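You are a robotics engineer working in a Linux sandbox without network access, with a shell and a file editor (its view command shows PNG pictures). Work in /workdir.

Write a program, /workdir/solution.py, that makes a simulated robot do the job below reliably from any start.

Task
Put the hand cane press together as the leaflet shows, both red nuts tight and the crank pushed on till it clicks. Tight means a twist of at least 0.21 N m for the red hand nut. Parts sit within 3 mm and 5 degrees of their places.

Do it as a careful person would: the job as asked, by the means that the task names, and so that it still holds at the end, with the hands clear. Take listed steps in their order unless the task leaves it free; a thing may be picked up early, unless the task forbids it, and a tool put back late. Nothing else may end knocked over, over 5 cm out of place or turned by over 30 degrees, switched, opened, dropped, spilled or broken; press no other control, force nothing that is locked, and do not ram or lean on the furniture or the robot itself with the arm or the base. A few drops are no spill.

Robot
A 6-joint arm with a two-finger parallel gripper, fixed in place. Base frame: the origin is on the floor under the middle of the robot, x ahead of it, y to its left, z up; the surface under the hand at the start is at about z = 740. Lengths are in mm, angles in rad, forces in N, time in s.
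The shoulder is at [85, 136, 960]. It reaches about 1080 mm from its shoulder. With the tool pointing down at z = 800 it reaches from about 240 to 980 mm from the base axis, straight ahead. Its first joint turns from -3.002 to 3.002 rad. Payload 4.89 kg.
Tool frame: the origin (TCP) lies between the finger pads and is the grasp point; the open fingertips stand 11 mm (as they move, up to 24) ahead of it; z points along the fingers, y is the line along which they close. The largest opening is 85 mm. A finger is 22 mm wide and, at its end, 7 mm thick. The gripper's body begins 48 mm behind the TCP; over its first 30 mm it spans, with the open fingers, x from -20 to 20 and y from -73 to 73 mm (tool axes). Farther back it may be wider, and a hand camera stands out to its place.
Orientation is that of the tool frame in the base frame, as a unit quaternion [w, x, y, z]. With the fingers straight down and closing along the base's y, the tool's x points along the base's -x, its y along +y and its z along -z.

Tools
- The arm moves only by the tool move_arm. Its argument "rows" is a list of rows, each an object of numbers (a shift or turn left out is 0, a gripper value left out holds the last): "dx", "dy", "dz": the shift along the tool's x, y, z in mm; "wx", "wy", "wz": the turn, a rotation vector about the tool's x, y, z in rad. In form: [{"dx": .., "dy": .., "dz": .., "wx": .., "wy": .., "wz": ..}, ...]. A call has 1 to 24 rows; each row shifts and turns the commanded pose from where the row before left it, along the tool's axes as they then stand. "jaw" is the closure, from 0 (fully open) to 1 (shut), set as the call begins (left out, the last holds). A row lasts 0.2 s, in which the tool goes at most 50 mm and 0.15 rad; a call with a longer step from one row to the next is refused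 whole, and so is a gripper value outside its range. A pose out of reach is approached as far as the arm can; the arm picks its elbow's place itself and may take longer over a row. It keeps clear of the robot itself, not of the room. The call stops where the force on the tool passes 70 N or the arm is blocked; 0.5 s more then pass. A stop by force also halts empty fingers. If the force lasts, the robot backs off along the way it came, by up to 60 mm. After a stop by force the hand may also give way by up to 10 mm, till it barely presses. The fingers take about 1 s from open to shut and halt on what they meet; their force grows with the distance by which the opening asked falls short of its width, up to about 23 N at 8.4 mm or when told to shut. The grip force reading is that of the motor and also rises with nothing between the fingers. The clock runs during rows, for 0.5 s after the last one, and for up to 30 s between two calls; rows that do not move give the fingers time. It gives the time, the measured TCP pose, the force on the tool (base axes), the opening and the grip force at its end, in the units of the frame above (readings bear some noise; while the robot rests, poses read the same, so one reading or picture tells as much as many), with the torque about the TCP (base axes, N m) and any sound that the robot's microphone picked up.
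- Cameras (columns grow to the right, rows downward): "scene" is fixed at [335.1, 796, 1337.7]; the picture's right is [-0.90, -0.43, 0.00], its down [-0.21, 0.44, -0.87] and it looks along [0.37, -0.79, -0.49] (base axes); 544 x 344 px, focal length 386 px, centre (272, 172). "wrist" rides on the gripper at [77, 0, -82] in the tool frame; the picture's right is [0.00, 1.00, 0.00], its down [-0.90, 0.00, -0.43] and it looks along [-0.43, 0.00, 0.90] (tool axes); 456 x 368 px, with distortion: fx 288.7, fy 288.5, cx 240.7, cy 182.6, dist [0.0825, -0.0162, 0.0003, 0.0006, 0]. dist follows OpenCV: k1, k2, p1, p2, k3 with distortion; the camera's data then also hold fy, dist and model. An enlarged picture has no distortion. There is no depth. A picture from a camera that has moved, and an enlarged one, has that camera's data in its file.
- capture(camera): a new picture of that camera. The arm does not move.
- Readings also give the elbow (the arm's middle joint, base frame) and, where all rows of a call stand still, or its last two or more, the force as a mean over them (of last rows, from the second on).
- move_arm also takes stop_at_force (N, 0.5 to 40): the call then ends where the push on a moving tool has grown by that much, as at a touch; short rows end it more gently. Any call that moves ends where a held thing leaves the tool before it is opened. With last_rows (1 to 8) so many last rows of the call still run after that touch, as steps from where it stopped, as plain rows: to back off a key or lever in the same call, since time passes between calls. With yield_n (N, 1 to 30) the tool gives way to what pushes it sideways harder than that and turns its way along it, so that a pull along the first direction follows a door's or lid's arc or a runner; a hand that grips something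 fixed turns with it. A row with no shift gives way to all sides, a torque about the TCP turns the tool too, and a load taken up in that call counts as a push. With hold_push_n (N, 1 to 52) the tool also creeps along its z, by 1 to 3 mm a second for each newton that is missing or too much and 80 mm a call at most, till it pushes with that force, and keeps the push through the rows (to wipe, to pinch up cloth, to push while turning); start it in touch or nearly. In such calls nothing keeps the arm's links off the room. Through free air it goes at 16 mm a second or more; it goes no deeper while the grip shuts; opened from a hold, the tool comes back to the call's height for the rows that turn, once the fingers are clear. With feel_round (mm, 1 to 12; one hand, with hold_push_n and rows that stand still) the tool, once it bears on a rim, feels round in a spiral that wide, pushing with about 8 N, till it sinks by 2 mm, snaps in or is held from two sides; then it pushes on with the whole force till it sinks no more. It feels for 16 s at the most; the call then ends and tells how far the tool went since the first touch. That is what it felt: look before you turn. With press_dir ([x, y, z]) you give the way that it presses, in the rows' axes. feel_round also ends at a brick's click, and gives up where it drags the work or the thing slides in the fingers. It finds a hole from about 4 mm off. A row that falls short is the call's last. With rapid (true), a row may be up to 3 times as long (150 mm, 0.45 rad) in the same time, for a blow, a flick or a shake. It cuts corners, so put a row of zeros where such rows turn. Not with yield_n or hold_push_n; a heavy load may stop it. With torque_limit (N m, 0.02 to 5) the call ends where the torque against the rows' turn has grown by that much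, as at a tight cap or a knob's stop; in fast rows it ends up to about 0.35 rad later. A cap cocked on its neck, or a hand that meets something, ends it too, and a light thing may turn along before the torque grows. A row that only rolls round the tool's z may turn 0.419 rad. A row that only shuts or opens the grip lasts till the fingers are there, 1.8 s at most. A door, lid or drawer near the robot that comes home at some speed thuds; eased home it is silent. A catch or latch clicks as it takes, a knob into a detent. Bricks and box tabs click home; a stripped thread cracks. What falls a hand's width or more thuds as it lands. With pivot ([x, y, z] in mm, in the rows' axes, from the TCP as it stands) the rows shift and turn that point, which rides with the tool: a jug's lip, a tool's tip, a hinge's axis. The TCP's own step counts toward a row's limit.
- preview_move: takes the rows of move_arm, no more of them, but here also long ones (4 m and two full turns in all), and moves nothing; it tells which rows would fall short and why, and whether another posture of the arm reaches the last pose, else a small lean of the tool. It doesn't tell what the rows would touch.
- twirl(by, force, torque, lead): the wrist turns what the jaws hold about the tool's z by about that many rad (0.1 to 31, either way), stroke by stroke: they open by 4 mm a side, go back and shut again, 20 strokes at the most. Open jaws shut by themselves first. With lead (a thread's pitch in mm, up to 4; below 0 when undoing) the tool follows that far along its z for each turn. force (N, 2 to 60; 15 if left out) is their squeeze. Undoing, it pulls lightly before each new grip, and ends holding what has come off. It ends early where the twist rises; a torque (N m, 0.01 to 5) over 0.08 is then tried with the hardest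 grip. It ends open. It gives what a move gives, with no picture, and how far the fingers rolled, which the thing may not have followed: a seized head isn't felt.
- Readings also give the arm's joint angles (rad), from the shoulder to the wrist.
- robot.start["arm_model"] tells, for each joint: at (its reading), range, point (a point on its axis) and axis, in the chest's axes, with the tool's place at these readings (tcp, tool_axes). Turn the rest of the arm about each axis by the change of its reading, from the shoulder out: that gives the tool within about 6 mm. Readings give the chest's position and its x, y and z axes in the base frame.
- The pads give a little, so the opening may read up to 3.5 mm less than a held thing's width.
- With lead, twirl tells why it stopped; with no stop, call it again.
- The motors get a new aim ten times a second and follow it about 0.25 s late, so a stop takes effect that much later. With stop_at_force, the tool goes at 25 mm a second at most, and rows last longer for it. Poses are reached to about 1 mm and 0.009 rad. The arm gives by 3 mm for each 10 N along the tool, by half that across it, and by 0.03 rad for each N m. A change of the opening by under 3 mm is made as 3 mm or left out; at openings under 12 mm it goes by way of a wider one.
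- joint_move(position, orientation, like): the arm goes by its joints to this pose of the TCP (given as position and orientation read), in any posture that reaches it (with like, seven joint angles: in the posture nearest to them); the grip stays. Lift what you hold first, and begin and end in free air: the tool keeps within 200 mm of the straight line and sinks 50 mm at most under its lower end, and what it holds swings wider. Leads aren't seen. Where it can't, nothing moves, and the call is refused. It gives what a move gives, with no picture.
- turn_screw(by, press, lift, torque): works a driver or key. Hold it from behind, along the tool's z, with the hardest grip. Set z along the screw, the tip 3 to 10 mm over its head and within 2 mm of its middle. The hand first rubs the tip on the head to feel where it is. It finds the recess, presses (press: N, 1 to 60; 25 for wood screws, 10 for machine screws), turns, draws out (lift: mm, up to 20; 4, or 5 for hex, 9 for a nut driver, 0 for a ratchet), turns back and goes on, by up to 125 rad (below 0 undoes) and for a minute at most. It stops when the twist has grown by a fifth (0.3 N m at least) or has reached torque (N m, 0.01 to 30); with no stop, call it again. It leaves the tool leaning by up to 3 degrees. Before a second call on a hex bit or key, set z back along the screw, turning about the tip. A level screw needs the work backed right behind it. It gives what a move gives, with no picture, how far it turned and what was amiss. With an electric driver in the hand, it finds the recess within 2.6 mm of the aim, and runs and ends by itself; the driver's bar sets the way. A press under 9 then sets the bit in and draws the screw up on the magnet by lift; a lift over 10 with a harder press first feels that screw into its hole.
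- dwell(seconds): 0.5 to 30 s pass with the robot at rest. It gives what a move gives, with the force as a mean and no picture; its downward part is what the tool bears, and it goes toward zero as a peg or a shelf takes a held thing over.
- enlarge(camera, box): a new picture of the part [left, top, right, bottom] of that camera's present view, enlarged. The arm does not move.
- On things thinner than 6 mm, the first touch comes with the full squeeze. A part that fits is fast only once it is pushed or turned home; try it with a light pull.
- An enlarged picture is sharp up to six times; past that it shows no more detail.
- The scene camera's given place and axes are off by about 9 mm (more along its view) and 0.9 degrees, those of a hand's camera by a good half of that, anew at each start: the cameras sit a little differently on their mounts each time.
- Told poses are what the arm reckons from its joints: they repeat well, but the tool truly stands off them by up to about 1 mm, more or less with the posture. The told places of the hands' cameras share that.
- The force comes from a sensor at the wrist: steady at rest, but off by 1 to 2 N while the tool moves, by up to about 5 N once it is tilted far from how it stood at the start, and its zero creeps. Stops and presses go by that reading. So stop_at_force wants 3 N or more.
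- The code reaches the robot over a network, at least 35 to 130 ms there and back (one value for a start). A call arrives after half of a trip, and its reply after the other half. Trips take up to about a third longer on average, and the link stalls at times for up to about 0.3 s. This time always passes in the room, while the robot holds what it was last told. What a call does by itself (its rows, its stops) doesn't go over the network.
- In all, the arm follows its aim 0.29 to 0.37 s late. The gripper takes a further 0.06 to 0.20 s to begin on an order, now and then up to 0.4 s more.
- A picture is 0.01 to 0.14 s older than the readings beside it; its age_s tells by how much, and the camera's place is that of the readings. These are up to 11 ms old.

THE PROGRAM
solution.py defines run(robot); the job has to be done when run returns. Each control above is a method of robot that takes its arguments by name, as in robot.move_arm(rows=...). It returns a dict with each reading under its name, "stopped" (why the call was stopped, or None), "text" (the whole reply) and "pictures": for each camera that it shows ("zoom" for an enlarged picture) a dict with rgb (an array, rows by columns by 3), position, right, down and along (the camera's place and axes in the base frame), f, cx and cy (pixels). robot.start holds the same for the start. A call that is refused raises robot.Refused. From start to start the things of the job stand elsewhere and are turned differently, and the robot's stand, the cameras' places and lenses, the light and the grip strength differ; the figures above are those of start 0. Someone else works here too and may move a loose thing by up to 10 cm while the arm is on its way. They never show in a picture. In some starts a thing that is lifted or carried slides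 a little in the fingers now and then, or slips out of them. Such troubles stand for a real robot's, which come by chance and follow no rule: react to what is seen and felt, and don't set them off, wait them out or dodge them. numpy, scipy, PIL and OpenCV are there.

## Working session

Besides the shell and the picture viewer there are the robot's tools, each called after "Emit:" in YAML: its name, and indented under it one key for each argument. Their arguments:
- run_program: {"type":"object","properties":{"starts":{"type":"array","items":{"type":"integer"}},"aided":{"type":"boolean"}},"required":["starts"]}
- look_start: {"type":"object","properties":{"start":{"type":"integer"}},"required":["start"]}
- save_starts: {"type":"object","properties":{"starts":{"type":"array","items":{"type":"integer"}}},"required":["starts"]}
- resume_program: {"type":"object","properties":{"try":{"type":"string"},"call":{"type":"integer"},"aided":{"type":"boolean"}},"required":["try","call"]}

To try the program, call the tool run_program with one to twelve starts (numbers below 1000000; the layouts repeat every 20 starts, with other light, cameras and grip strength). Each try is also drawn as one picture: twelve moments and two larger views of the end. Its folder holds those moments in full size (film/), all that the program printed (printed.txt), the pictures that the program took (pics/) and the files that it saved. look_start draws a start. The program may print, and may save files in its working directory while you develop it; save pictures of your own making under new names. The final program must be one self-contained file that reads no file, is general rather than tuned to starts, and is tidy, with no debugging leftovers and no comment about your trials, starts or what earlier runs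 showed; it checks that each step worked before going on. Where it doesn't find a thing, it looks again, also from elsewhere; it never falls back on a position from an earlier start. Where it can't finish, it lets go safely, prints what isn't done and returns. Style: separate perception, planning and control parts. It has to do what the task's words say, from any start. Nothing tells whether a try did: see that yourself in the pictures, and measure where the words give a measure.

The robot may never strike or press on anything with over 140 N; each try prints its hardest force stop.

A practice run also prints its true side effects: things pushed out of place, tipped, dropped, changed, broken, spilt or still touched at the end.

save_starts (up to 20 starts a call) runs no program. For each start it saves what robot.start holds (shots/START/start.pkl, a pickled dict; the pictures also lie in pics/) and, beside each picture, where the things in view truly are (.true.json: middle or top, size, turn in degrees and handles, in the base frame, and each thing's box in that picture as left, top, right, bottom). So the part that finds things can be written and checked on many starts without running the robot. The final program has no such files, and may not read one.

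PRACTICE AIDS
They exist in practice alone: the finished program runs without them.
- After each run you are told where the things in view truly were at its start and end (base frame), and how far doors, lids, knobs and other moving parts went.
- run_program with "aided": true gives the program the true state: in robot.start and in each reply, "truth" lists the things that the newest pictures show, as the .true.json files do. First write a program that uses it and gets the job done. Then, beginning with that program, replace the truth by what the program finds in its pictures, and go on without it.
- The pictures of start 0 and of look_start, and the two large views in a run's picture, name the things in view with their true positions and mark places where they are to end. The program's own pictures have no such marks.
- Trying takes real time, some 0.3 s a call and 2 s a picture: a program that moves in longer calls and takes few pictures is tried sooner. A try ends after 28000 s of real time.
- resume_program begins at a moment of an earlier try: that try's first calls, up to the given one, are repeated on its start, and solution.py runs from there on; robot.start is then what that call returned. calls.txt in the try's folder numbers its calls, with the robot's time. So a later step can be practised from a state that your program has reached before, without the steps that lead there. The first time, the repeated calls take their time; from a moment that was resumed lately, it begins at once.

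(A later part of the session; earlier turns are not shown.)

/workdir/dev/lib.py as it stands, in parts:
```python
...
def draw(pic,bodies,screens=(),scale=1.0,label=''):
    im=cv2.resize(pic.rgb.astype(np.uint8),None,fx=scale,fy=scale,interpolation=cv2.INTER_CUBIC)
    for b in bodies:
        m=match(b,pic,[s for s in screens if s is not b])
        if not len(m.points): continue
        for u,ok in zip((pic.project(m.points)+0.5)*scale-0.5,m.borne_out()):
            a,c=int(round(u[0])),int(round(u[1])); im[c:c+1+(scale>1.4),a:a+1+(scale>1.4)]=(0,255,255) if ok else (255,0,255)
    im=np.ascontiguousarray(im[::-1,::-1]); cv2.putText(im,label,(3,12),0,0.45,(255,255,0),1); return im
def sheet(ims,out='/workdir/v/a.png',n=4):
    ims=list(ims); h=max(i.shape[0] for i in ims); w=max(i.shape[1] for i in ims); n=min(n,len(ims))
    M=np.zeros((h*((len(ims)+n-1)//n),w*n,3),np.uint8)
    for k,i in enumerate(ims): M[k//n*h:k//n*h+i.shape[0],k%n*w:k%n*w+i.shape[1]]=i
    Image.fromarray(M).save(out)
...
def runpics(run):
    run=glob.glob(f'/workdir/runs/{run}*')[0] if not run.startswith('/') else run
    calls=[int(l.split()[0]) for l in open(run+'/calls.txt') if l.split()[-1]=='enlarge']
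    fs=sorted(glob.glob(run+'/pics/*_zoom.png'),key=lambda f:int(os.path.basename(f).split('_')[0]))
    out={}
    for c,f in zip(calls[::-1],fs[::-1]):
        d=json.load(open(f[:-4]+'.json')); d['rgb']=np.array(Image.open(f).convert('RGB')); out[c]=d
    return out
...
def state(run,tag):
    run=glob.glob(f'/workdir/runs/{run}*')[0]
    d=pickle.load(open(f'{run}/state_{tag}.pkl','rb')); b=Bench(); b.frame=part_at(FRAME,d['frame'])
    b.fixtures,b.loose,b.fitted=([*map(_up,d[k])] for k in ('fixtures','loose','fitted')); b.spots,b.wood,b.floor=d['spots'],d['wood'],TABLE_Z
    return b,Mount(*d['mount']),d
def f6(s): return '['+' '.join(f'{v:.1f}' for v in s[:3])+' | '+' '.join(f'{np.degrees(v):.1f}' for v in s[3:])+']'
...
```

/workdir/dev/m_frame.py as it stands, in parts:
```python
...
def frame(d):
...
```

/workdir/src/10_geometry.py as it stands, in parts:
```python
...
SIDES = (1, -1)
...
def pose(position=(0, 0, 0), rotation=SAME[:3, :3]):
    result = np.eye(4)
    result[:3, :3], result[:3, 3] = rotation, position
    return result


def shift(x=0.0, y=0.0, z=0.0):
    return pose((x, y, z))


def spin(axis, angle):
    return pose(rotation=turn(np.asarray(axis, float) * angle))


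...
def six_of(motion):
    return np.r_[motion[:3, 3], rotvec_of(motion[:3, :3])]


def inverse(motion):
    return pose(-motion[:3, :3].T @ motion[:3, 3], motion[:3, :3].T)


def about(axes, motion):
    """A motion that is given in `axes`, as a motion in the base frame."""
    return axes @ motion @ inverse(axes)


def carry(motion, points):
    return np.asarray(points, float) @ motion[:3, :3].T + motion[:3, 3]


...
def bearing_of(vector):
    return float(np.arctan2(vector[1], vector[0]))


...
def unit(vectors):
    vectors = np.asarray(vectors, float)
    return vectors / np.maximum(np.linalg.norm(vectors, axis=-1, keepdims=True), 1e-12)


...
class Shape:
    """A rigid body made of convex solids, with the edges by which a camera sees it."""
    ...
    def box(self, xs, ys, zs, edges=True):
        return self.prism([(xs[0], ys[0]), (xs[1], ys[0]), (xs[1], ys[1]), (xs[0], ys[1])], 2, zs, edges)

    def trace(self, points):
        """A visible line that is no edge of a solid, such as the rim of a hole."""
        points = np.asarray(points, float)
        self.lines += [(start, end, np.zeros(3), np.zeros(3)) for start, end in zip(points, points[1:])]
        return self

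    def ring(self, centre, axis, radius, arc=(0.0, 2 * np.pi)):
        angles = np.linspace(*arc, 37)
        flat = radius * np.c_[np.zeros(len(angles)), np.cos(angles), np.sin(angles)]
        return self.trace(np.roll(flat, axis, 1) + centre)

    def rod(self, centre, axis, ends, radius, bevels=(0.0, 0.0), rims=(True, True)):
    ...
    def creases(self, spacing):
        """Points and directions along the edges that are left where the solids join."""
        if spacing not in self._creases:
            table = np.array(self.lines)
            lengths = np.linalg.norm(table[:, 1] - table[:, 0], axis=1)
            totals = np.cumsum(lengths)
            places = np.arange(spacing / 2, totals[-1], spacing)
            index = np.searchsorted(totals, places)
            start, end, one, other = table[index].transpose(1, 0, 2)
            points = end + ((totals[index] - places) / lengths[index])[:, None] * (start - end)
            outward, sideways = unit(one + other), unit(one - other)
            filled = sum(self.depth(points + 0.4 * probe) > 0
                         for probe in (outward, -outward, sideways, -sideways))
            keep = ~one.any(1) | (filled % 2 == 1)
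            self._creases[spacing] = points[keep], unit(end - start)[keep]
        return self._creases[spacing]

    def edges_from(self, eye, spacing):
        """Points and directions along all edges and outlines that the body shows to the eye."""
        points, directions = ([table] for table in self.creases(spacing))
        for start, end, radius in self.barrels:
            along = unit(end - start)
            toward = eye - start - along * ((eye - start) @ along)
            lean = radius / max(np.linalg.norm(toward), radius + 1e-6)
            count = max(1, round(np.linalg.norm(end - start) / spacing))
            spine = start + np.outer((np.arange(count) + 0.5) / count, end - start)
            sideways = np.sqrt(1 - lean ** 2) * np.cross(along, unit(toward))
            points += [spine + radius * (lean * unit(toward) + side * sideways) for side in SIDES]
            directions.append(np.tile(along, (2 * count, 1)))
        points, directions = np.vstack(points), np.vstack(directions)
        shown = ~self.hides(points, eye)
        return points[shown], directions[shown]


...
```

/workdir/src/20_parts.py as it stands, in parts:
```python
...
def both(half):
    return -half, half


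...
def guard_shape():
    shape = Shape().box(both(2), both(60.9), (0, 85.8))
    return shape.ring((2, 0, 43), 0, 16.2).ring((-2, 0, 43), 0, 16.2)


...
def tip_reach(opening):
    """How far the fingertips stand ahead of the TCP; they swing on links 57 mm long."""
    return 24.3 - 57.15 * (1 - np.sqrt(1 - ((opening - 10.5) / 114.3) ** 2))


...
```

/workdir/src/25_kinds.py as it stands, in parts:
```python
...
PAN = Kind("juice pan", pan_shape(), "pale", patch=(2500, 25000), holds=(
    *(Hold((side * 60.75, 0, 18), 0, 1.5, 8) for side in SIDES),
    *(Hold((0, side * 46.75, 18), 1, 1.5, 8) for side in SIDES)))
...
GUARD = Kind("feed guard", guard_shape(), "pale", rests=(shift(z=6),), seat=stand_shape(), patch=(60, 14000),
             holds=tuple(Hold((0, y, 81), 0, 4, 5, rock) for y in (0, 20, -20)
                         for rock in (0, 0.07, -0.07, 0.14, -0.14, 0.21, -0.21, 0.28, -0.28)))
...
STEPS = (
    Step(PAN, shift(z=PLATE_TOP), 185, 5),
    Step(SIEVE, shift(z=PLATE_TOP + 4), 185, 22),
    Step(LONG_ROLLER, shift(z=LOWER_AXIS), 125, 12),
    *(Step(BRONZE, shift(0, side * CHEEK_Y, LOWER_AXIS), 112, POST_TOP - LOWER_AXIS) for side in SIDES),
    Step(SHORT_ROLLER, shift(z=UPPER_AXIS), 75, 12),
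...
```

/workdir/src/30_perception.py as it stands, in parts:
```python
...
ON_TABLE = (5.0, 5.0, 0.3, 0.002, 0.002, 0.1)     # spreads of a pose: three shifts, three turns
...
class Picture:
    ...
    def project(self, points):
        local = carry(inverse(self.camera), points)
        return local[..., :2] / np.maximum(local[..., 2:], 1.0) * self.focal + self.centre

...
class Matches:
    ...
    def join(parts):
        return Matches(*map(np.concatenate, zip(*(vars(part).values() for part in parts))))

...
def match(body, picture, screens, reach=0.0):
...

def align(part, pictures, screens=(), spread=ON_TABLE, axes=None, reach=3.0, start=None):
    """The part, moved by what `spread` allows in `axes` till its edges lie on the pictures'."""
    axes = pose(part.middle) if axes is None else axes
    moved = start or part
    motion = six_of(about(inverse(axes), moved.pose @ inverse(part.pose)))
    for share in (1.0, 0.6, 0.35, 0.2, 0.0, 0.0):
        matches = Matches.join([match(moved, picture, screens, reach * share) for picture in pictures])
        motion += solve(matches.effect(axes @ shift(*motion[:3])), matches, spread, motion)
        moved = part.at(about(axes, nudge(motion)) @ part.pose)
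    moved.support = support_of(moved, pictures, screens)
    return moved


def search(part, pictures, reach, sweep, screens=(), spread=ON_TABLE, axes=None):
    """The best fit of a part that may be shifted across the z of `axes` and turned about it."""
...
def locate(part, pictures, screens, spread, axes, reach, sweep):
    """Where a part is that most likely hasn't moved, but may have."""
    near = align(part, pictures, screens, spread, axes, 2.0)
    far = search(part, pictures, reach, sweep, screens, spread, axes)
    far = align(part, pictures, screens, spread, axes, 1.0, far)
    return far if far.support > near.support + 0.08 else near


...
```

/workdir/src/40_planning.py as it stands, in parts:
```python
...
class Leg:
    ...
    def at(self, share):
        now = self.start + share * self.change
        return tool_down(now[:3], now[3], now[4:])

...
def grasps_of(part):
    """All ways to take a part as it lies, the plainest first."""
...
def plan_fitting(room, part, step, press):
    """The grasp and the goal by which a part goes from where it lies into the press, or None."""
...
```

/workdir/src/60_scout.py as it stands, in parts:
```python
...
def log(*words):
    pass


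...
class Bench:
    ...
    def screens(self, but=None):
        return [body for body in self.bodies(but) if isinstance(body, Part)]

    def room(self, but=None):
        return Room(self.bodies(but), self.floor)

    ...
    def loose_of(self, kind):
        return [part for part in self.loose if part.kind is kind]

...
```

View /workdir/v/a.png

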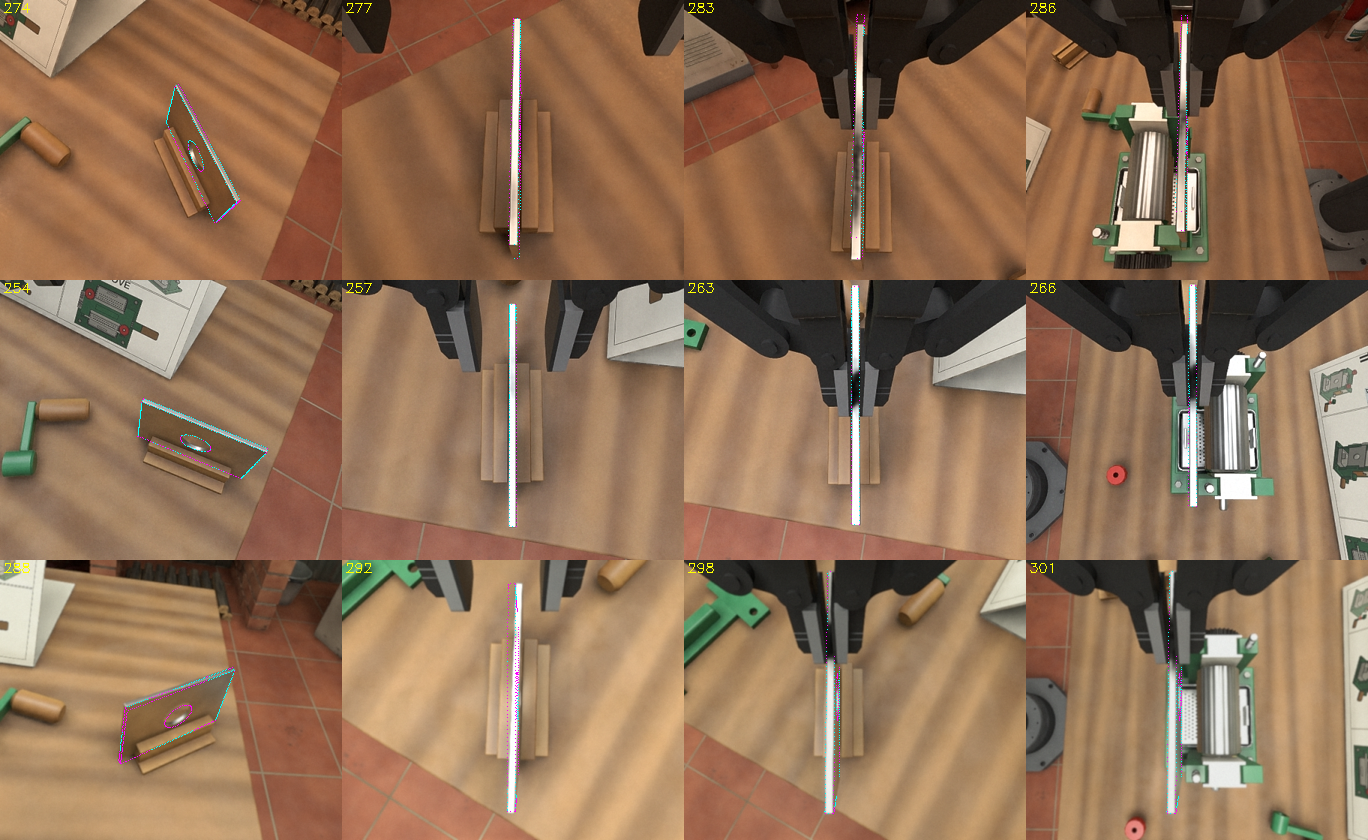

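```bash
cd /workdir && ls runs/018_start114 runs/018_start114/film | head -50; for s in 100 101 102 114 115; do echo == $s; grep -A14 -E "== juice" runs/018_start$s/log.txt | grep -E "==|load|press|in \[|placed|grasp" | cut -c1-120; done
```

```text
runs/018_start114:
calls.txt
film
film.png
log.txt
pics
printed.txt
solution.py
state_0.pkl
state_1.pkl
state_10.pkl
state_11.pkl
state_12.pkl
state_2.pkl
state_3.pkl
state_4.pkl
state_5.pkl
state_6.pkl
state_7.pkl
state_8.pkl
state_9.pkl

runs/018_start114/film:
00_0s.png
01_36s.png
02_80s.png
03_124s.png
04_188s.png
05_269s.png
06_374s.png
07_516s.png
08_719s.png
09_921s.png
10_1148s.png
11_1316s.png
== 100
73 == juice pan
75 grasp Hold(centre=(60.75, 0, 18), closing=0, width=1.5, depth=8, rock=0.0, roll=0.0) 0.30 23.50
85 load 0.83 [-0.1 0.1 -0.1 | -0.0 -0.7 0.2]
88 load 0.84 [0.2 0.0 -0.1 | -0.1 -0.0 -0.1]
88 press 0.79 [0.1 0.2 -0.1 | 0.0 -0.0 -0.0]
90 load 0.82 [-0.0 0.0 0.0 | 0.0 0.1 -0.0]
90 press 0.77 [-0.3 0.4 -0.0 | -0.0 -0.0 0.1]
95 in [-0.1 0.5 -0.0 | -0.2 0.1 -0.2] [0.1 0.0 0.1]
99 placed 0.90 [0.5 0.3 0.4 | -0.8 -0.6 0.1]
99 == juice sieve
101 grasp Hold(centre=(-52, 0, 31), closing=0, width=3, depth=5, rock=0.0, roll=0.0) 0.26 25.00
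109 load 0.79 [0.3 -0.5 -0.0 | 0.5 -0.1 0.6]
112 load 0.85 [-0.1 -0.0 0.0 | 0.4 0.2 0.0]
112 press 0.76 [-0.3 0.2 0.1 | 0.0 0.0 -0.0]
115 load 0.73 [0.2 -0.2 -0.6 | 0.1 0.5 -0.1]
115 press 0.74 [-0.0 0.0 0.1 | -0.0 0.0 -0.0]
120 in [0.2 0.2 0.5 | 0.3 -0.1 -0.0] [0.8 1.0 0.6]
124 placed 0.85 [0.7 -1.0 -0.9 | -0.3 0.5 -0.1]
== 101
73 == juice pan
75 grasp Hold(centre=(60.75, 0, 18), closing=0, width=1.5, depth=8, rock=0.0, roll=0.0) 0.30 23.50
79 == juice pan
85 grasp Hold(centre=(60.75, 0, 18), closing=0, width=1.5, depth=8, rock=0.0, roll=0.0) 0.30 23.50
93 load 0.89 [-0.3 -0.5 -0.0 | -0.5 -0.1 0.2]
96 load 0.89 [-0.2 -0.3 -0.0 | 0.4 -0.7 0.2]
96 press 0.72 [0.2 0.1 0.1 | -0.0 -0.0 0.0]
99 load 0.91 [-0.3 0.1 0.1 | -0.5 1.6 -0.3]
99 press 0.82 [-0.6 0.0 0.2 | -0.0 -0.0 -0.0]
104 in [0.2 0.1 -0.8 | 0.3 -0.2 -0.0] [0.3 -0.1 0.8]
108 == juice sieve
110 grasp Hold(centre=(52, 0, 31), closing=0, width=3, depth=5, rock=0.0, roll=0.0) 0.26 25.00
118 load 0.78 [0.1 0.2 -0.0 | -0.9 1.2 -0.4]
121 load 0.80 [-0.0 -0.1 -0.0 | 0.2 -0.5 -0.3]
121 press 0.70 [0.0 0.0 -0.1 | 0.0 -0.0 0.0]
123 load 0.83 [0.4 -0.1 -0.3 | -0.1 -0.5 -0.5]
123 press 0.83 [0.2 -0.5 -0.1 | 0.0 0.0 -0.1]
128 in [0.2 -0.1 0.2 | -0.1 -0.1 -0.1] [-0.2 -0.1 1.0]
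132 placed 0.82 [0.7 1.4 -0.4 | 0.4 -0.4 -1.2]
== 102
99 == juice pan
101 grasp Hold(centre=(-60.75, 0, 18), closing=0, width=1.5, depth=8, rock=0.0, roll=0.0) 0.30 23.50
111 load 0.77 [-0.2 -0.1 0.3 | -0.2 0.1 0.1]
115 load 0.62 [0.2 -0.0 -0.3 | 0.3 -0.0 -0.0]
115 press 0.69 [0.3 0.2 -0.1 | 0.0 -0.0 -0.0]
118 load 0.58 [-0.0 -0.1 -0.1 | 0.1 0.2 -0.3]
118 press 0.86 [-0.1 -0.0 0.2 | 0.0 -0.0 -0.0]
121 in [-0.1 0.5 -0.7 | 0.3 0.2 0.0] [0.4 -0.5 0.4]
125 placed 0.84 [-0.6 -1.6 -0.0 | -0.2 0.3 -0.6]
125 == juice sieve
127 grasp Hold(centre=(52, 0, 31), closing=0, width=3, depth=5, rock=0.0, roll=0.0) 0.35 25.00
136 load 0.74 [0.3 0.1 0.3 | -0.2 -0.2 -0.1]
139 load 0.76 [-0.3 -0.2 0.3 | -0.3 -0.1 0.1]
139 press 0.68 [0.2 0.2 -0.1 | 0.0 0.0 -0.0]
142 load 0.76 [0.3 0.0 -0.2 | -0.4 -0.2 -0.3]
142 press 0.80 [-0.2 0.0 -0.0 | -0.0 -0.0 0.1]
146 in [-0.3 0.0 0.2 | -0.4 0.1 0.3] [0.0 -0.4 0.7]
150 placed 0.79 [-0.3 -0.5 0.2 | -0.5 0.5 0.1]
== 114
69 == juice pan
71 grasp Hold(centre=(-60.75, 0, 18), closing=0, width=1.5, depth=8, rock=0.0, roll=0.0) 0.30 23.50
80 load 0.79 [-0.4 0.2 0.1 | 0.5 -0.3 -0.2]
83 load 0.92 [-0.2 0.3 0.2 | -0.3 0.0 -0.4]
83 press 0.70 [0.2 -0.2 -0.2 | 0.0 -0.0 -0.0]
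86 load 0.88 [-0.2 0.0 0.1 | 0.1 -0.2 -0.1]
86 press 0.79 [-0.1 0.0 0.2 | 0.0 -0.0 0.0]
89 in [-0.6 0.5 -0.6 | -0.1 -0.0 0.1] [-0.2 -0.1 0.7]
93 placed 0.93 [-0.3 -0.3 -0.5 | -0.3 0.2 -0.0]
93 == juice sieve
95 grasp Hold(centre=(-52, 0, 28), closing=1, width=30, depth=6, rock=0.0, roll=0.0) 1.22 52.00
104 load 0.69 [0.0 0.4 -0.4 | 0.4 -0.3 0.2]
107 load 0.80 [-0.3 -0.1 0.5 | -0.0 0.4 -0.0]
107 press 0.77 [0.6 -0.1 -0.3 | -0.0 0.0 -0.1]
109 load 0.75 [0.1 -0.1 -0.1 | -0.0 0.1 0.0]
109 press 0.68 [0.4 0.4 0.8 | 0.0 -0.0 -0.1]
113 in [0.5 -0.1 -0.1 | 0.2 0.2 -0.0] [-0.3 -0.8 0.5]
117 placed 0.77 [1.1 0.2 0.2 | -0.1 -0.4 0.2]
== 115
71 == juice pan
75 grasp Hold(centre=(-60.75, 0, 18), closing=0, width=1.5, depth=8, rock=0.0, roll=0.0) 0.83 23.50
83 load 0.80 [-0.5 -0.3 -0.6 | -0.7 -0.7 -0.1]
86 load 0.82 [-0.2 0.1 -0.0 | -0.4 -0.2 -0.0]
93 grasp Hold(centre=(-60.75, 0, 18), closing=0, width=1.5, depth=8, rock=0.0, roll=0.0) 0.30 23.50
102 load 0.78 [0.6 0.1 0.5 | 0.2 0.9 0.2]
106 load 0.84 [6.0 0.4 4.6 | 1.5 13.5 -0.0]
```

```bash
cd /workdir && tail -22 runs/018_start115/log.txt | cut -c1-150; cat > dev/t13.py <<'EOF'
exec(open('/workdir/dev/lib.py').read())
P=runpics('018_start115'); print(list(P)[-8:]); b,m,d=state('018_start115',0)
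ims=[]
for c in (102,106):
    pic=Picture(P[c],m,2.8); ims.append(draw(pic,[b.frame],[],1.4,label=str(c)))
sheet(ims,n=2)
EOF
python3 dev/t13.py; tail -12 runs/018_start115/calls.txt
```

```text
67 lead pale 577 [979.9 -231.9 770.0] feed guard
69 fits ((bear 0.65))
69 lead bronze 512 [718.5 -89.2 770.0] bronze bearing
71 fits ((bear 0.29))
71 lead bronze 146 [869.9 636.6 770.0] None
71 SAVED 0
71 == juice pan
73 detour to [898.5 405.4 740.9]
75 grasp Hold(centre=(-60.75, 0, 18), closing=0, width=1.5, depth=8, rock=0.0, roll=0.0) 0.83 23.50
77 seen 0.87 [-0.2 1.0 0.1 | -0.0 -0.0 -0.2]
81 gripped 3.00 [-0.3 -0.2 -0.7 | 0.0 -0.0 0.2] [0.1 -1.1 0.3] 27.40
82 lifted [0.1 -1.1 -1.4] (0.20 0.09 0.07)
83 load 0.80 [-0.5 -0.3 -0.6 | -0.7 -0.7 -0.1]
86 load 0.82 [-0.2 0.1 -0.0 | -0.4 -0.2 -0.0]
88 down [0.2 -0.3 -0.7 | 0.4 0.2 -0.1]
93 grasp Hold(centre=(-60.75, 0, 18), closing=0, width=1.5, depth=8, rock=0.0, roll=0.0) 0.30 23.50
96 seen 0.90 [0.1 -4.0 -0.5 | 0.1 -0.0 -0.8]
100 gripped 3.00 [-0.3 0.5 0.0 | 0.2 -0.1 -0.0] [-0.1 0.1 0.7] 27.30
101 lifted [0.1 -0.5 -1.6] (0.09 0.09 0.00)
102 load 0.78 [0.6 0.1 0.5 | 0.2 0.9 0.2]
106 load 0.84 [6.0 0.4 4.6 | 1.5 13.5 -0.0]
106 press 0.78 [0.1 -0.0 0.1 | -0.0 -0.0 -0.0]
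[17, 15, 13, 11, 9, 7, 5, 3]
96 219.5 s enlarge
97 221.4 s move_arm
98 223.2 s move_arm
99 226.4 s move_arm
100 228.0 s move_arm
101 230.2 s move_arm
102 230.3 s enlarge
103 236.5 s move_arm
104 242.1 s move_arm
105 243.3 s move_arm
106 243.4 s enlarge
107 246.8 s move_arm
```

View /workdir/v/a.png

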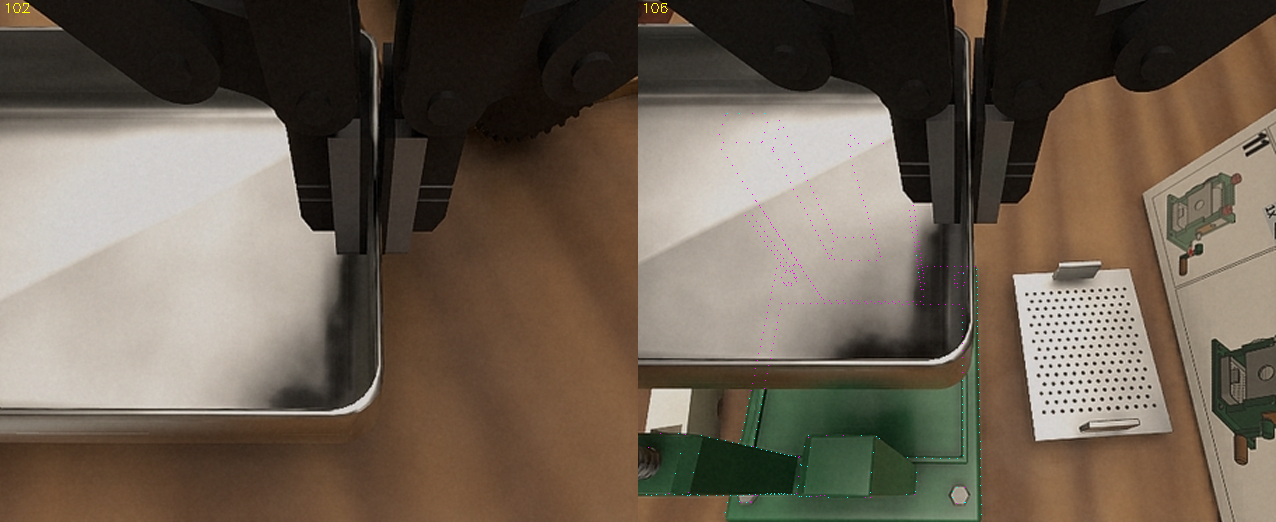

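```bash
cd /workdir && cat > dev/t13.py <<'EOF'
exec(open('/workdir/dev/lib.py').read())
P=runpics('018_start115'); b,m,d=state('018_start115',0)
def common(d,f=420):
    k=f/d['f']; M=np.array([[k,0,330-k*d['cx']],[0,k,260-k*d['cy']]])
    return cv2.warpAffine(d['rgb'],M,(660,520))[::-1,::-1]
for c in (102,106): print(P[c]['f'],P[c]['cx'],P[c]['cy'],P[c]['rgb'].shape)
a,c=common(P[102]),common(P[106])
sheet([a,c,np.dstack([a[...,1],c[...,1],c[...,1]])],n=3)
EOF
python3 dev/t13.py
```

```text
357.0 200.0 149.6 (373, 456, 3)
313.6 230.8 176.8 (373, 456, 3)
```

View /workdir/v/a.png

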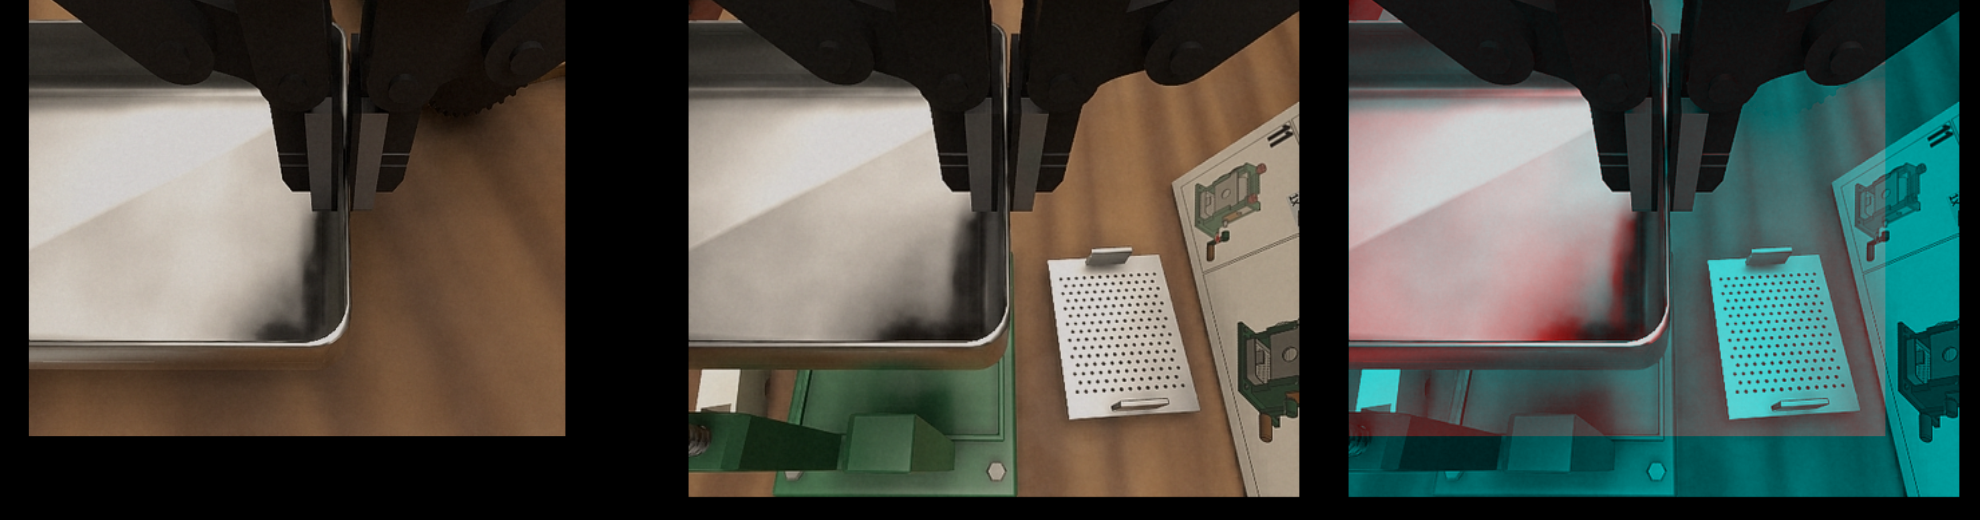

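```bash
cd /workdir && python3 - <<'EOF'
import glob,re
for f in sorted(glob.glob('runs/*/log.txt')):
    kind=''
    for l in open(f):
        if '==' in l: kind=l.split('==')[1].strip()
        m=re.match(r'(\d+) load ([\d.]+) \[(.*)\]',l)
        if m:
            v=[float(x) for x in m[3].replace('|','').split()]
            if max(map(abs,v[:3]))>1.3 or max(map(abs,v[3:]))>1.7 or float(m[2])<0.55: print(f[5:-8],kind,l.strip())
EOF
grep -h -B1 -A1 -E "STOP.*(held|left the|slid|slip)" runs/*/log.txt | grep -v "sank" | head -20
```

```text
011_start7 juice pan 0.30 82 load 0.90 [-2.0 -0.2 5.6 | 0.2 -5.0 0.2]
011_start7 juice pan 0.30 85 load 0.89 [-1.0 0.3 5.3 | 0.2 -4.2 0.0]
011_start7 juice pan 0.30 91 load 0.78 [-1.8 0.4 5.3 | 0.1 -4.1 0.6]
011_start7 juice sieve 0.26 111 load 0.71 [-0.1 0.0 1.7 | -0.2 -0.9 -0.0]
011_start7 juice sieve 0.26 114 load 0.73 [0.2 -0.1 1.4 | -0.1 -1.3 -0.2]
011_start7 juice sieve 0.26 120 load 0.66 [-2.4 -0.1 -4.0 | 0.4 4.2 0.2]
013_start7 nylon bearing 0.00 265 load 0.67 [-0.1 0.1 5.5 | 0.1 1.1 -0.3]
018_start101 feed guard 283 load 0.83 [-0.2 0.2 2.5 | -1.3 0.7 0.1]
018_start101 feed guard 289 load 0.85 [-0.2 0.2 1.6 | 0.1 0.2 0.0]
018_start102 long-shaft roller 163 load 0.65 [-3.2 0.0 2.0 | 0.0 -0.5 0.1]
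018_start102 feed guard 298 load 0.69 [1.0 0.3 1.4 | 1.1 -2.0 0.7]
018_start102 feed guard 301 load 0.61 [-1.6 0.2 1.8 | -0.9 -5.2 -0.1]
018_start102 feed guard 304 load 0.64 [-2.6 0.0 1.0 | -0.1 -3.3 0.2]
018_start102 feed guard 308 load 0.66 [-2.4 0.1 0.5 | -0.2 -2.0 0.5]
018_start102 feed guard 311 load 0.65 [-2.5 0.0 -0.3 | 0.2 -1.3 0.1]
018_start102 feed guard 317 load 0.46 [-1.2 -0.2 0.2 | -1.0 -0.2 0.9]
018_start102 feed guard 320 load 0.54 [-0.3 -0.2 -0.2 | -0.1 0.7 0.1]
018_start102 feed guard 332 load 0.44 [-0.7 -0.4 0.1 | 1.1 -0.2 0.5]
018_start102 red hand nut 451 load 0.75 [-0.2 0.1 2.9 | 0.1 -0.5 -0.0]
018_start114 feed guard 266 load 0.80 [-2.2 -0.1 0.2 | 0.4 -0.2 -0.4]
018_start114 feed guard 269 load 0.77 [-1.4 0.0 0.3 | 0.0 0.6 -0.1]
018_start115 juice pan 106 load 0.84 [6.0 0.4 4.6 | 1.5 13.5 -0.0]
477 gripped 24.10 [0.0 0.2 -0.3 | -0.2 -0.0 0.1] [0.1 1.5 1.1] 40.90
478 STOP stopped in row 7: the held thing left the tool; the commanded pose is now the measured one
478 TROUBLE a move was stopped in row 7: the held thing left the tool; the commanded pose is now the measured one
--
386 twirl 0.45 2.827 5 the twist at the wrist rose to the torque asked for (((614.00 -67.00 926.00) 178.00))
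387 STOP it turns too hard, or the strokes slip, at about 0.57 N m
388 twirl 0.6 3.979 5 it turns too hard, or the strokes slip, at about 0.57 N m (((614.00 -67.00 926.00) 176.00))
--
304 in [0.2 -0.4 36.8 | 0.1 -0.0 -0.1] [-0.9 -0.3 -2.2]
306 felt in [1.0 -10.6 2.1 | 5.0 -0.3 0.5] [-0.1 0.0 0.9]
--
313 in [0.5 0.1 26.1 | -0.3 -0.2 -0.2] [1.4 1.3 -3.8]
315 felt in [1.1 -0.9 4.7 | -8.7 -1.0 0.5] [2.1 2.0 -2.6]
--
325 in [0.5 5.6 63.9 | 0.7 0.1 0.2] [1.6 2.3 -2.7]
327 felt in [-0.3 6.6 4.8 | -6.6 -0.8 1.2] [1.1 2.5 -2.2]
--
281 in [-0.1 0.4 42.6 | 0.1 0.2 -0.1] [0.3 -0.4 -1.9]
283 felt in [0.8 10.1 11.8 | -2.3 0.1 -0.4] [0.2 -0.1 -1.8]
```

```bash
cd /workdir && cp -r src dev/src_018 && python3 - <<'EOF'
import re
def sub(f,a,b,n=1):
    s=open(f).read(); assert s.count(a)>=1,(f,a); assert n!=1 or s.count(a)==1,(f,a,s.count(a)); open(f,'w').write(s.replace(a,b))
g='src/10_geometry.py'
sub(g,'''    def trace(self, points):
        """A visible line that is no edge of a solid, such as the rim of a hole."""
        points = np.asarray(points, float)
        self.lines += [(start, end, np.zeros(3), np.zeros(3)) for start, end in zip(points, points[1:])]
        return self

    def ring(self, centre, axis, radius, arc=(0.0, 2 * np.pi)):
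        angles = np.linspace(*arc, 37)
        flat = radius * np.c_[np.zeros(len(angles)), np.cos(angles), np.sin(angles)]
        return self.trace(np.roll(flat, axis, 1) + centre)
''','''    def trace(self, points, facing=(0, 0, 0)):
        """A visible line, such as the rim of a hole; with `facing` it shows only from that side."""
        points = np.asarray(points, float)
        self.lines += [(start, end, np.zeros(3), facing) for start, end in zip(points, points[1:])]
        return self

    def ring(self, centre, axis, radius, arc=(0.0, 2 * np.pi), facing=(0, 0, 0)):
        angles = np.linspace(*arc, 37)
        flat = radius * np.c_[np.zeros(len(angles)), np.cos(angles), np.sin(angles)]
        return self.trace(np.roll(flat, axis, 1) + centre, facing)
''')
sub(g,'''"""Points and directions along the edges that are left where the solids join."""''','''"""Points, directions and facings along the traces and the edges left where solids join."""''')
sub(g,'''            keep = ~one.any(1) | (filled % 2 == 1)
            self._creases[spacing] = points[keep], unit(end - start)[keep]
''','''            traced = ~one.any(1)
            keep = traced | (filled % 2 == 1)
            self._creases[spacing] = points[keep], unit(end - start)[keep], (other * traced[:, None])[keep]
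''')
sub(g,'''        points, directions = ([table] for table in self.creases(spacing))
''','''        points, directions, facings = self.creases(spacing)
        faced = ~facings.any(1) | (np.sum(facings * unit(eye - points), 1) > 0.2)
        points, directions = [points[faced]], [directions[faced]]
''')
sub('src/20_parts.py','''    shape = Shape().box(both(2), both(60.9), (0, 85.8))
    return shape.ring((2, 0, 43), 0, 16.2).ring((-2, 0, 43), 0, 16.2)
''','''    """Its faces mirror the table, so the bright top edge says most; its short ends count many times."""
    shape = Shape().box(both(2), both(60.9), (0, 85.8), edges=False)
    for side in SIDES:
        shape.trace([(side * 2, y, 85.8) for y in both(60.9)])
        shape.trace([(x, side * 60.9, 85.8) for x in both(1.0) * 8])
        shape.ring((side * 2, 0, 43), 0, 16.2, facing=side * X)
        for end in SIDES:
            shape.trace([(side * 2, end * 60.9, z) for z in (10, 85.8)], side * X)
    return shape
''')
p='src/30_perception.py'
sub(p,'''    """Where a part is that most likely hasn't moved, but may have."""
    near = align(part, pictures, screens, spread, axes, 2.0)
    far = search(part, pictures, reach, sweep, screens, spread, axes)
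    far = align(part, pictures, screens, spread, axes, 1.0, far)
    return far if far.support > near.support + 0.08 else near
''','''    """Where a part is that may have shifted or, less likely, turned; a bolder guess has to fit clearly better."""
    best = align(part, pictures, screens, spread, axes, 2.0)
    for angle, margin in ((0.0, 0.08), (sweep, 0.16)):
        fit = search(part, pictures, reach, angle, screens, (3.0, 3.0, *spread[2:5], max(spread[5], angle / 3)), axes)
        if fit.support > best.support + margin:
            best = fit
    return best
''')
sub(p,'''def align(part, pictures, screens=(), spread=ON_TABLE, axes=None, reach=3.0, start=None):''','''def align(part, pictures, screens=(), spread=ON_TABLE, axes=None, reach=3.0):''')
sub(p,'''    moved = start or part
    motion = six_of(about(inverse(axes), moved.pose @ inverse(part.pose)))
''','''    moved, motion = part, np.zeros(6)
''')
EOF
cat > dev/t14.py <<'EOF'
exec(open('/workdir/dev/lib.py').read())
IN_GRIP=(1.0,0.6,0.5,0.02,0.02,0.005)
ims=[]
for run,cs in (('018_start101',(274,277,283,286,289)),('018_start114',(254,257,263,266,269)),('018_start102',(288,292,298,301,304)),('018_start100',None)):
    P=runpics(run); b,m,d=state(run,8); part=b.loose_of(GUARD)[0]; print(run,part.middle,np.degrees(bearing_of(part.pose[:3,0])))
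    if cs is None: cs=[c for c in sorted(P) if c>d['call']][:5]
    g,goal=plan_fitting(b.room(but=part),part,STEPS[8],b.frame.pose)
    for i,c in enumerate(cs):
        pic=Picture(P[c],m,4 if i>1 else 85)
        if i==0: s=align(part,[pic],b.screens(but=part)); print(c,'check',round(s.support,2),f6(six_of(inverse(part.pose)@s.pose))); part=s
        elif i==1: s=locate(part,[pic],b.screens(but=part),ON_TABLE,None,8,0.1); print(c,'pre',round(s.support,2),f6(six_of(inverse(part.pose)@s.pose)))
        else:
            exp=part.at(pic.tool@inverse(g.grip)); pads=pic.tool@shift(z=tip_reach(4)-6)@spin(X,np.pi/2)
            s=locate(exp,[pic],[b.frame],IN_GRIP,pads,12,0.2); print(c,'load',round(s.support,2),f6(six_of(about(inverse(pads@spin(X,-np.pi/2)),s.pose@inverse(exp.pose)))))
        ims.append(draw(pic,[s],[b.frame],0.7,label=str(c)))
sheet(ims,n=5)
P=runpics('018_start115'); b,m,d=state('018_start115',0); part=b.loose_of(PAN)[0]
for g in [g for g in grasps_of(part) if g.cost<0.31 and g.hold.centre[0]<-50]:
  for c in (102,106):
    pic=Picture(P[c],m,3); exp=part.at(pic.tool@inverse(g.grip)); pads=pic.tool@shift(z=tip_reach(3)-6)@spin(X,np.pi/2)
    s=locate(exp,[pic],[b.frame],IN_GRIP,pads,12,0.2); print(c,'load',round(s.support,2),f6(six_of(about(inverse(pads@spin(X,-np.pi/2)),s.pose@inverse(exp.pose)))))
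EOF
python3 dev/t14.py
```

```text
018_start101 [ 894.76 -233.73  789.04] -32.939645813259425
274 check 0.74 [-0.1 0.1 0.0 | 0.0 -0.0 -0.1]
277 pre 0.56 [-0.4 -0.1 0.1 | -0.0 -0.0 0.1]
283 load 0.78 [7.6 -0.2 0.2 | -0.0 -0.0 0.4]
286 load 0.79 [6.8 0.1 11.4 | 0.1 -0.0 0.3]
289 load 0.83 [7.7 -0.6 0.2 | -0.2 0.0 -0.2]
018_start114 [ 967.98 -212.16  788.24] 9.696521557391781
254 check 0.85 [0.0 -0.0 -0.0 | -0.0 -0.0 -0.2]
257 pre 0.68 [-0.6 0.2 0.2 | 0.0 -0.0 0.0]
263 load 0.83 [-1.6 -0.3 14.8 | -0.1 -0.0 -0.0]
266 load 0.71 [0.1 -0.1 -0.5 | -0.1 -0.1 0.3]
269 load 0.69 [0.2 -0.1 -0.6 | -0.1 -0.1 0.2]
018_start102 [ 966.64 -363.37  788.82] 30.091478696190357
288 check 0.77 [2.0 -0.2 -0.0 | 0.0 -0.0 -1.8]
292 pre 0.81 [0.1 0.1 0.0 | 0.0 -0.0 -0.5]
298 load 0.64 [0.1 -0.1 0.1 | -0.1 -0.0 0.5]
301 load 0.76 [0.4 0.7 13.5 | 0.1 -0.0 0.2]
304 load 0.75 [0.3 0.7 13.4 | 0.1 -0.0 0.2]
018_start100 [1013.52 -276.43  789.59] -36.17740415055352
267 check 0.62 [2.2 0.8 -0.0 | -0.0 -0.0 -1.0]
271 pre 0.77 [1.6 1.7 -0.3 | 0.0 0.0 1.4]
277 load 0.85 [-3.9 -0.6 16.8 | -0.2 -0.0 -0.0]
280 load 0.63 [-0.6 -0.0 0.1 | -0.1 -0.0 0.6]
283 load 0.82 [-10.7 -0.6 5.0 | -0.1 0.0 -0.3]
102 load 0.72 [0.3 -0.4 0.3 | 0.8 0.1 0.0]
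106 load 0.79 [0.6 0.3 0.1 | 0.3 -0.0 0.3]
102 load 0.49 [-0.0 -0.6 -0.0 | -0.5 0.0 -0.3]
106 load 0.53 [-0.4 -0.6 -0.1 | -0.5 0.0 -0.3]
```

View /workdir/v/a.png

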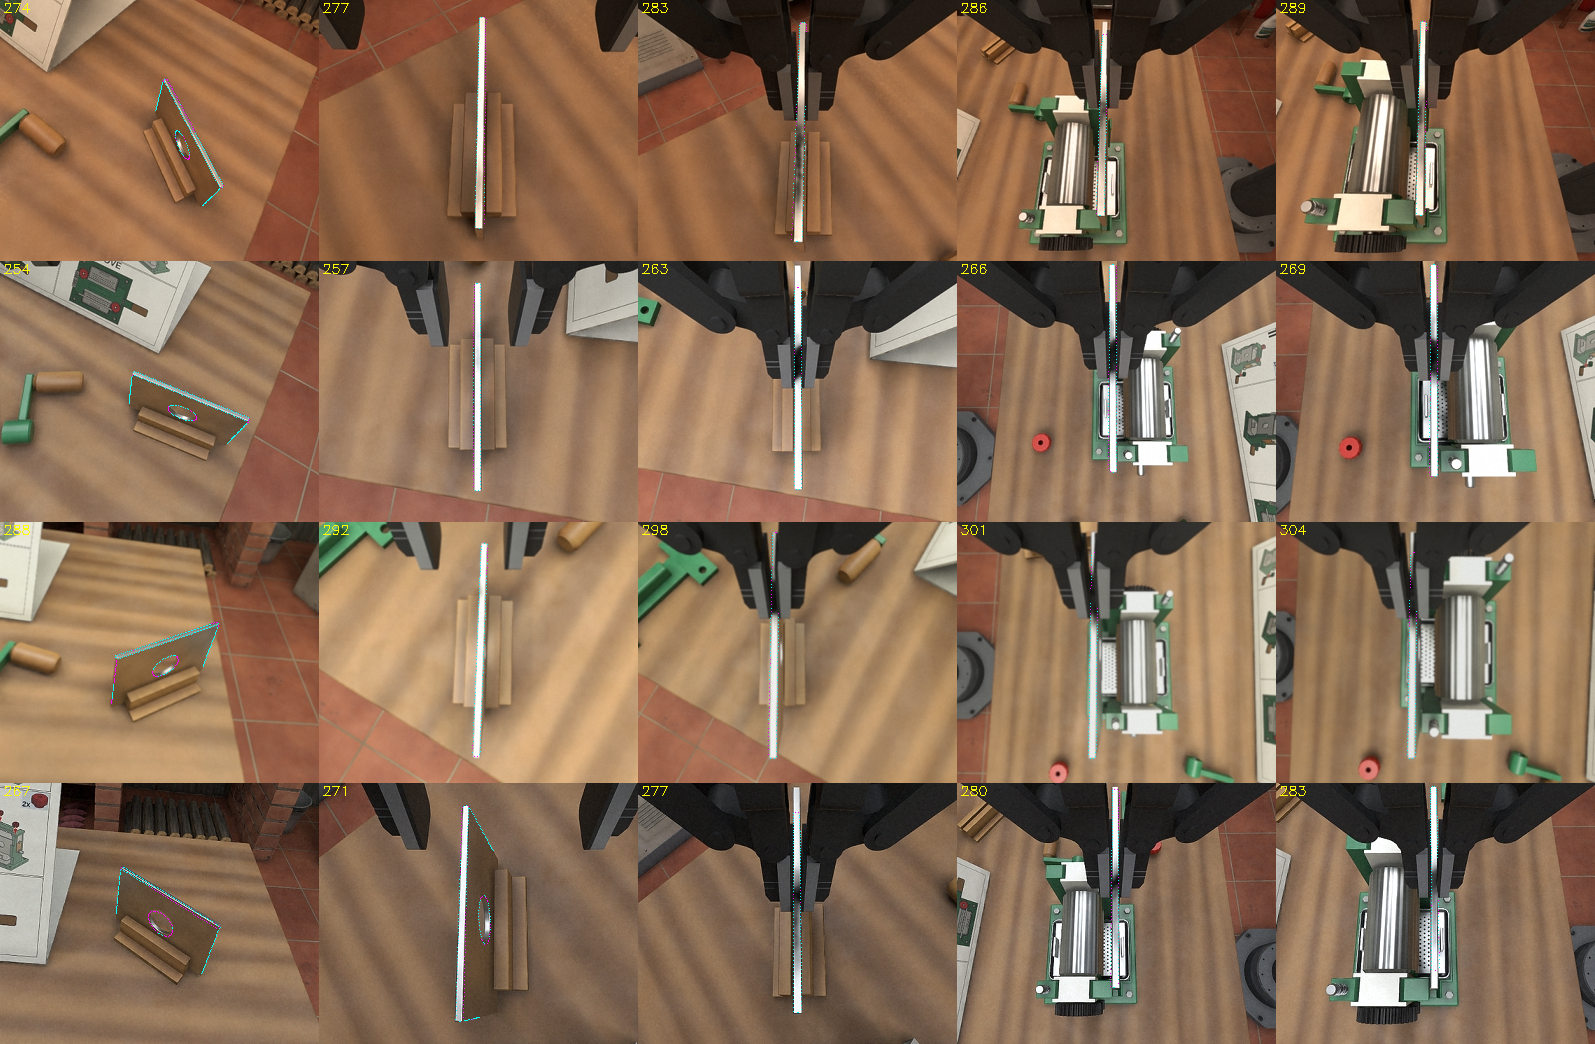

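```bash
cd /workdir && cat > dev/t15.py <<'EOF'
exec(open('/workdir/dev/lib.py').read())
ims=[]
for run,cs in (('018_start101',(277,283,286)),('018_start114',(257,263,266)),('018_start102',(292,298,301)),('018_start100',(271,277,283))):
    P=runpics(run); b,m,d=state(run,8); part=b.loose_of(GUARD)[0]
    g,goal=plan_fitting(b.room(but=part),part,STEPS[8],b.frame.pose)
    for i,c in enumerate(cs):
        pic=Picture(P[c],m,4 if i else 85)
        T=align(part,[pic]).pose if i==0 else pic.tool@inverse(g.grip)
        ys,xs=np.meshgrid(np.arange(-72,72,0.1),np.arange(-5,5,0.1))
        px=pic.project(carry(T,np.stack([xs,ys,0*xs+85.8],-1))).astype(np.float32)
        im=cv2.remap(pic.rgb,px,None,cv2.INTER_CUBIC).clip(0,255); out=[]
        for y0 in (-50,-35,35,50):
            pr=np.sqrt(im[:,(y0+70)*10:(y0+74)*10].mean((1,2))); gr=np.gradient(pr); a,e=np.argmax(gr),np.argmin(gr); out.append(((e-a)/10,(e+a)/20-5))
        print(run,c,' '.join(f'{w:.1f}@{o:.1f}' for w,o in out))
        im=im.astype(np.uint8).copy()
        for y in (-60.9,60.9): im[:20,int((y+72)*10)]=(0,255,255)
        ims.append(im[15:85])
sheet(ims,n=1)
EOF
python3 dev/t15.py
```

```text
018_start101 277 3.3@0.2 3.5@0.2 3.2@0.3 3.4@0.4
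018_start101 283 3.4@-0.3 3.1@-0.0 -0.5@-3.4 -1.7@-2.6
018_start101 286 3.3@-0.3 4.8@0.6 3.2@-0.3 -0.8@-2.3
018_start114 257 3.4@0.3 3.6@0.3 3.5@0.3 3.6@0.3
018_start114 263 3.5@0.2 3.6@0.1 3.7@0.0 3.6@0.1
018_start114 266 3.3@0.2 3.1@0.2 3.7@-0.0 3.5@0.0
018_start102 292 3.5@-0.5 3.9@0.2 3.4@3.2 2.9@3.4
018_start102 298 3.4@-0.2 3.5@-0.0 2.0@-0.8 4.4@-1.7
018_start102 301 3.1@-0.0 3.4@0.0 -1.9@0.8 1.6@-0.7
018_start100 271 -0.7@1.5 2.9@3.4 -0.4@1.7 -0.5@1.7
018_start100 277 6.0@1.2 3.3@-0.2 3.3@-0.2 3.3@-0.2
018_start100 283 3.5@-0.2 3.5@-0.2 -3.9@-0.2 -0.3@1.7
```

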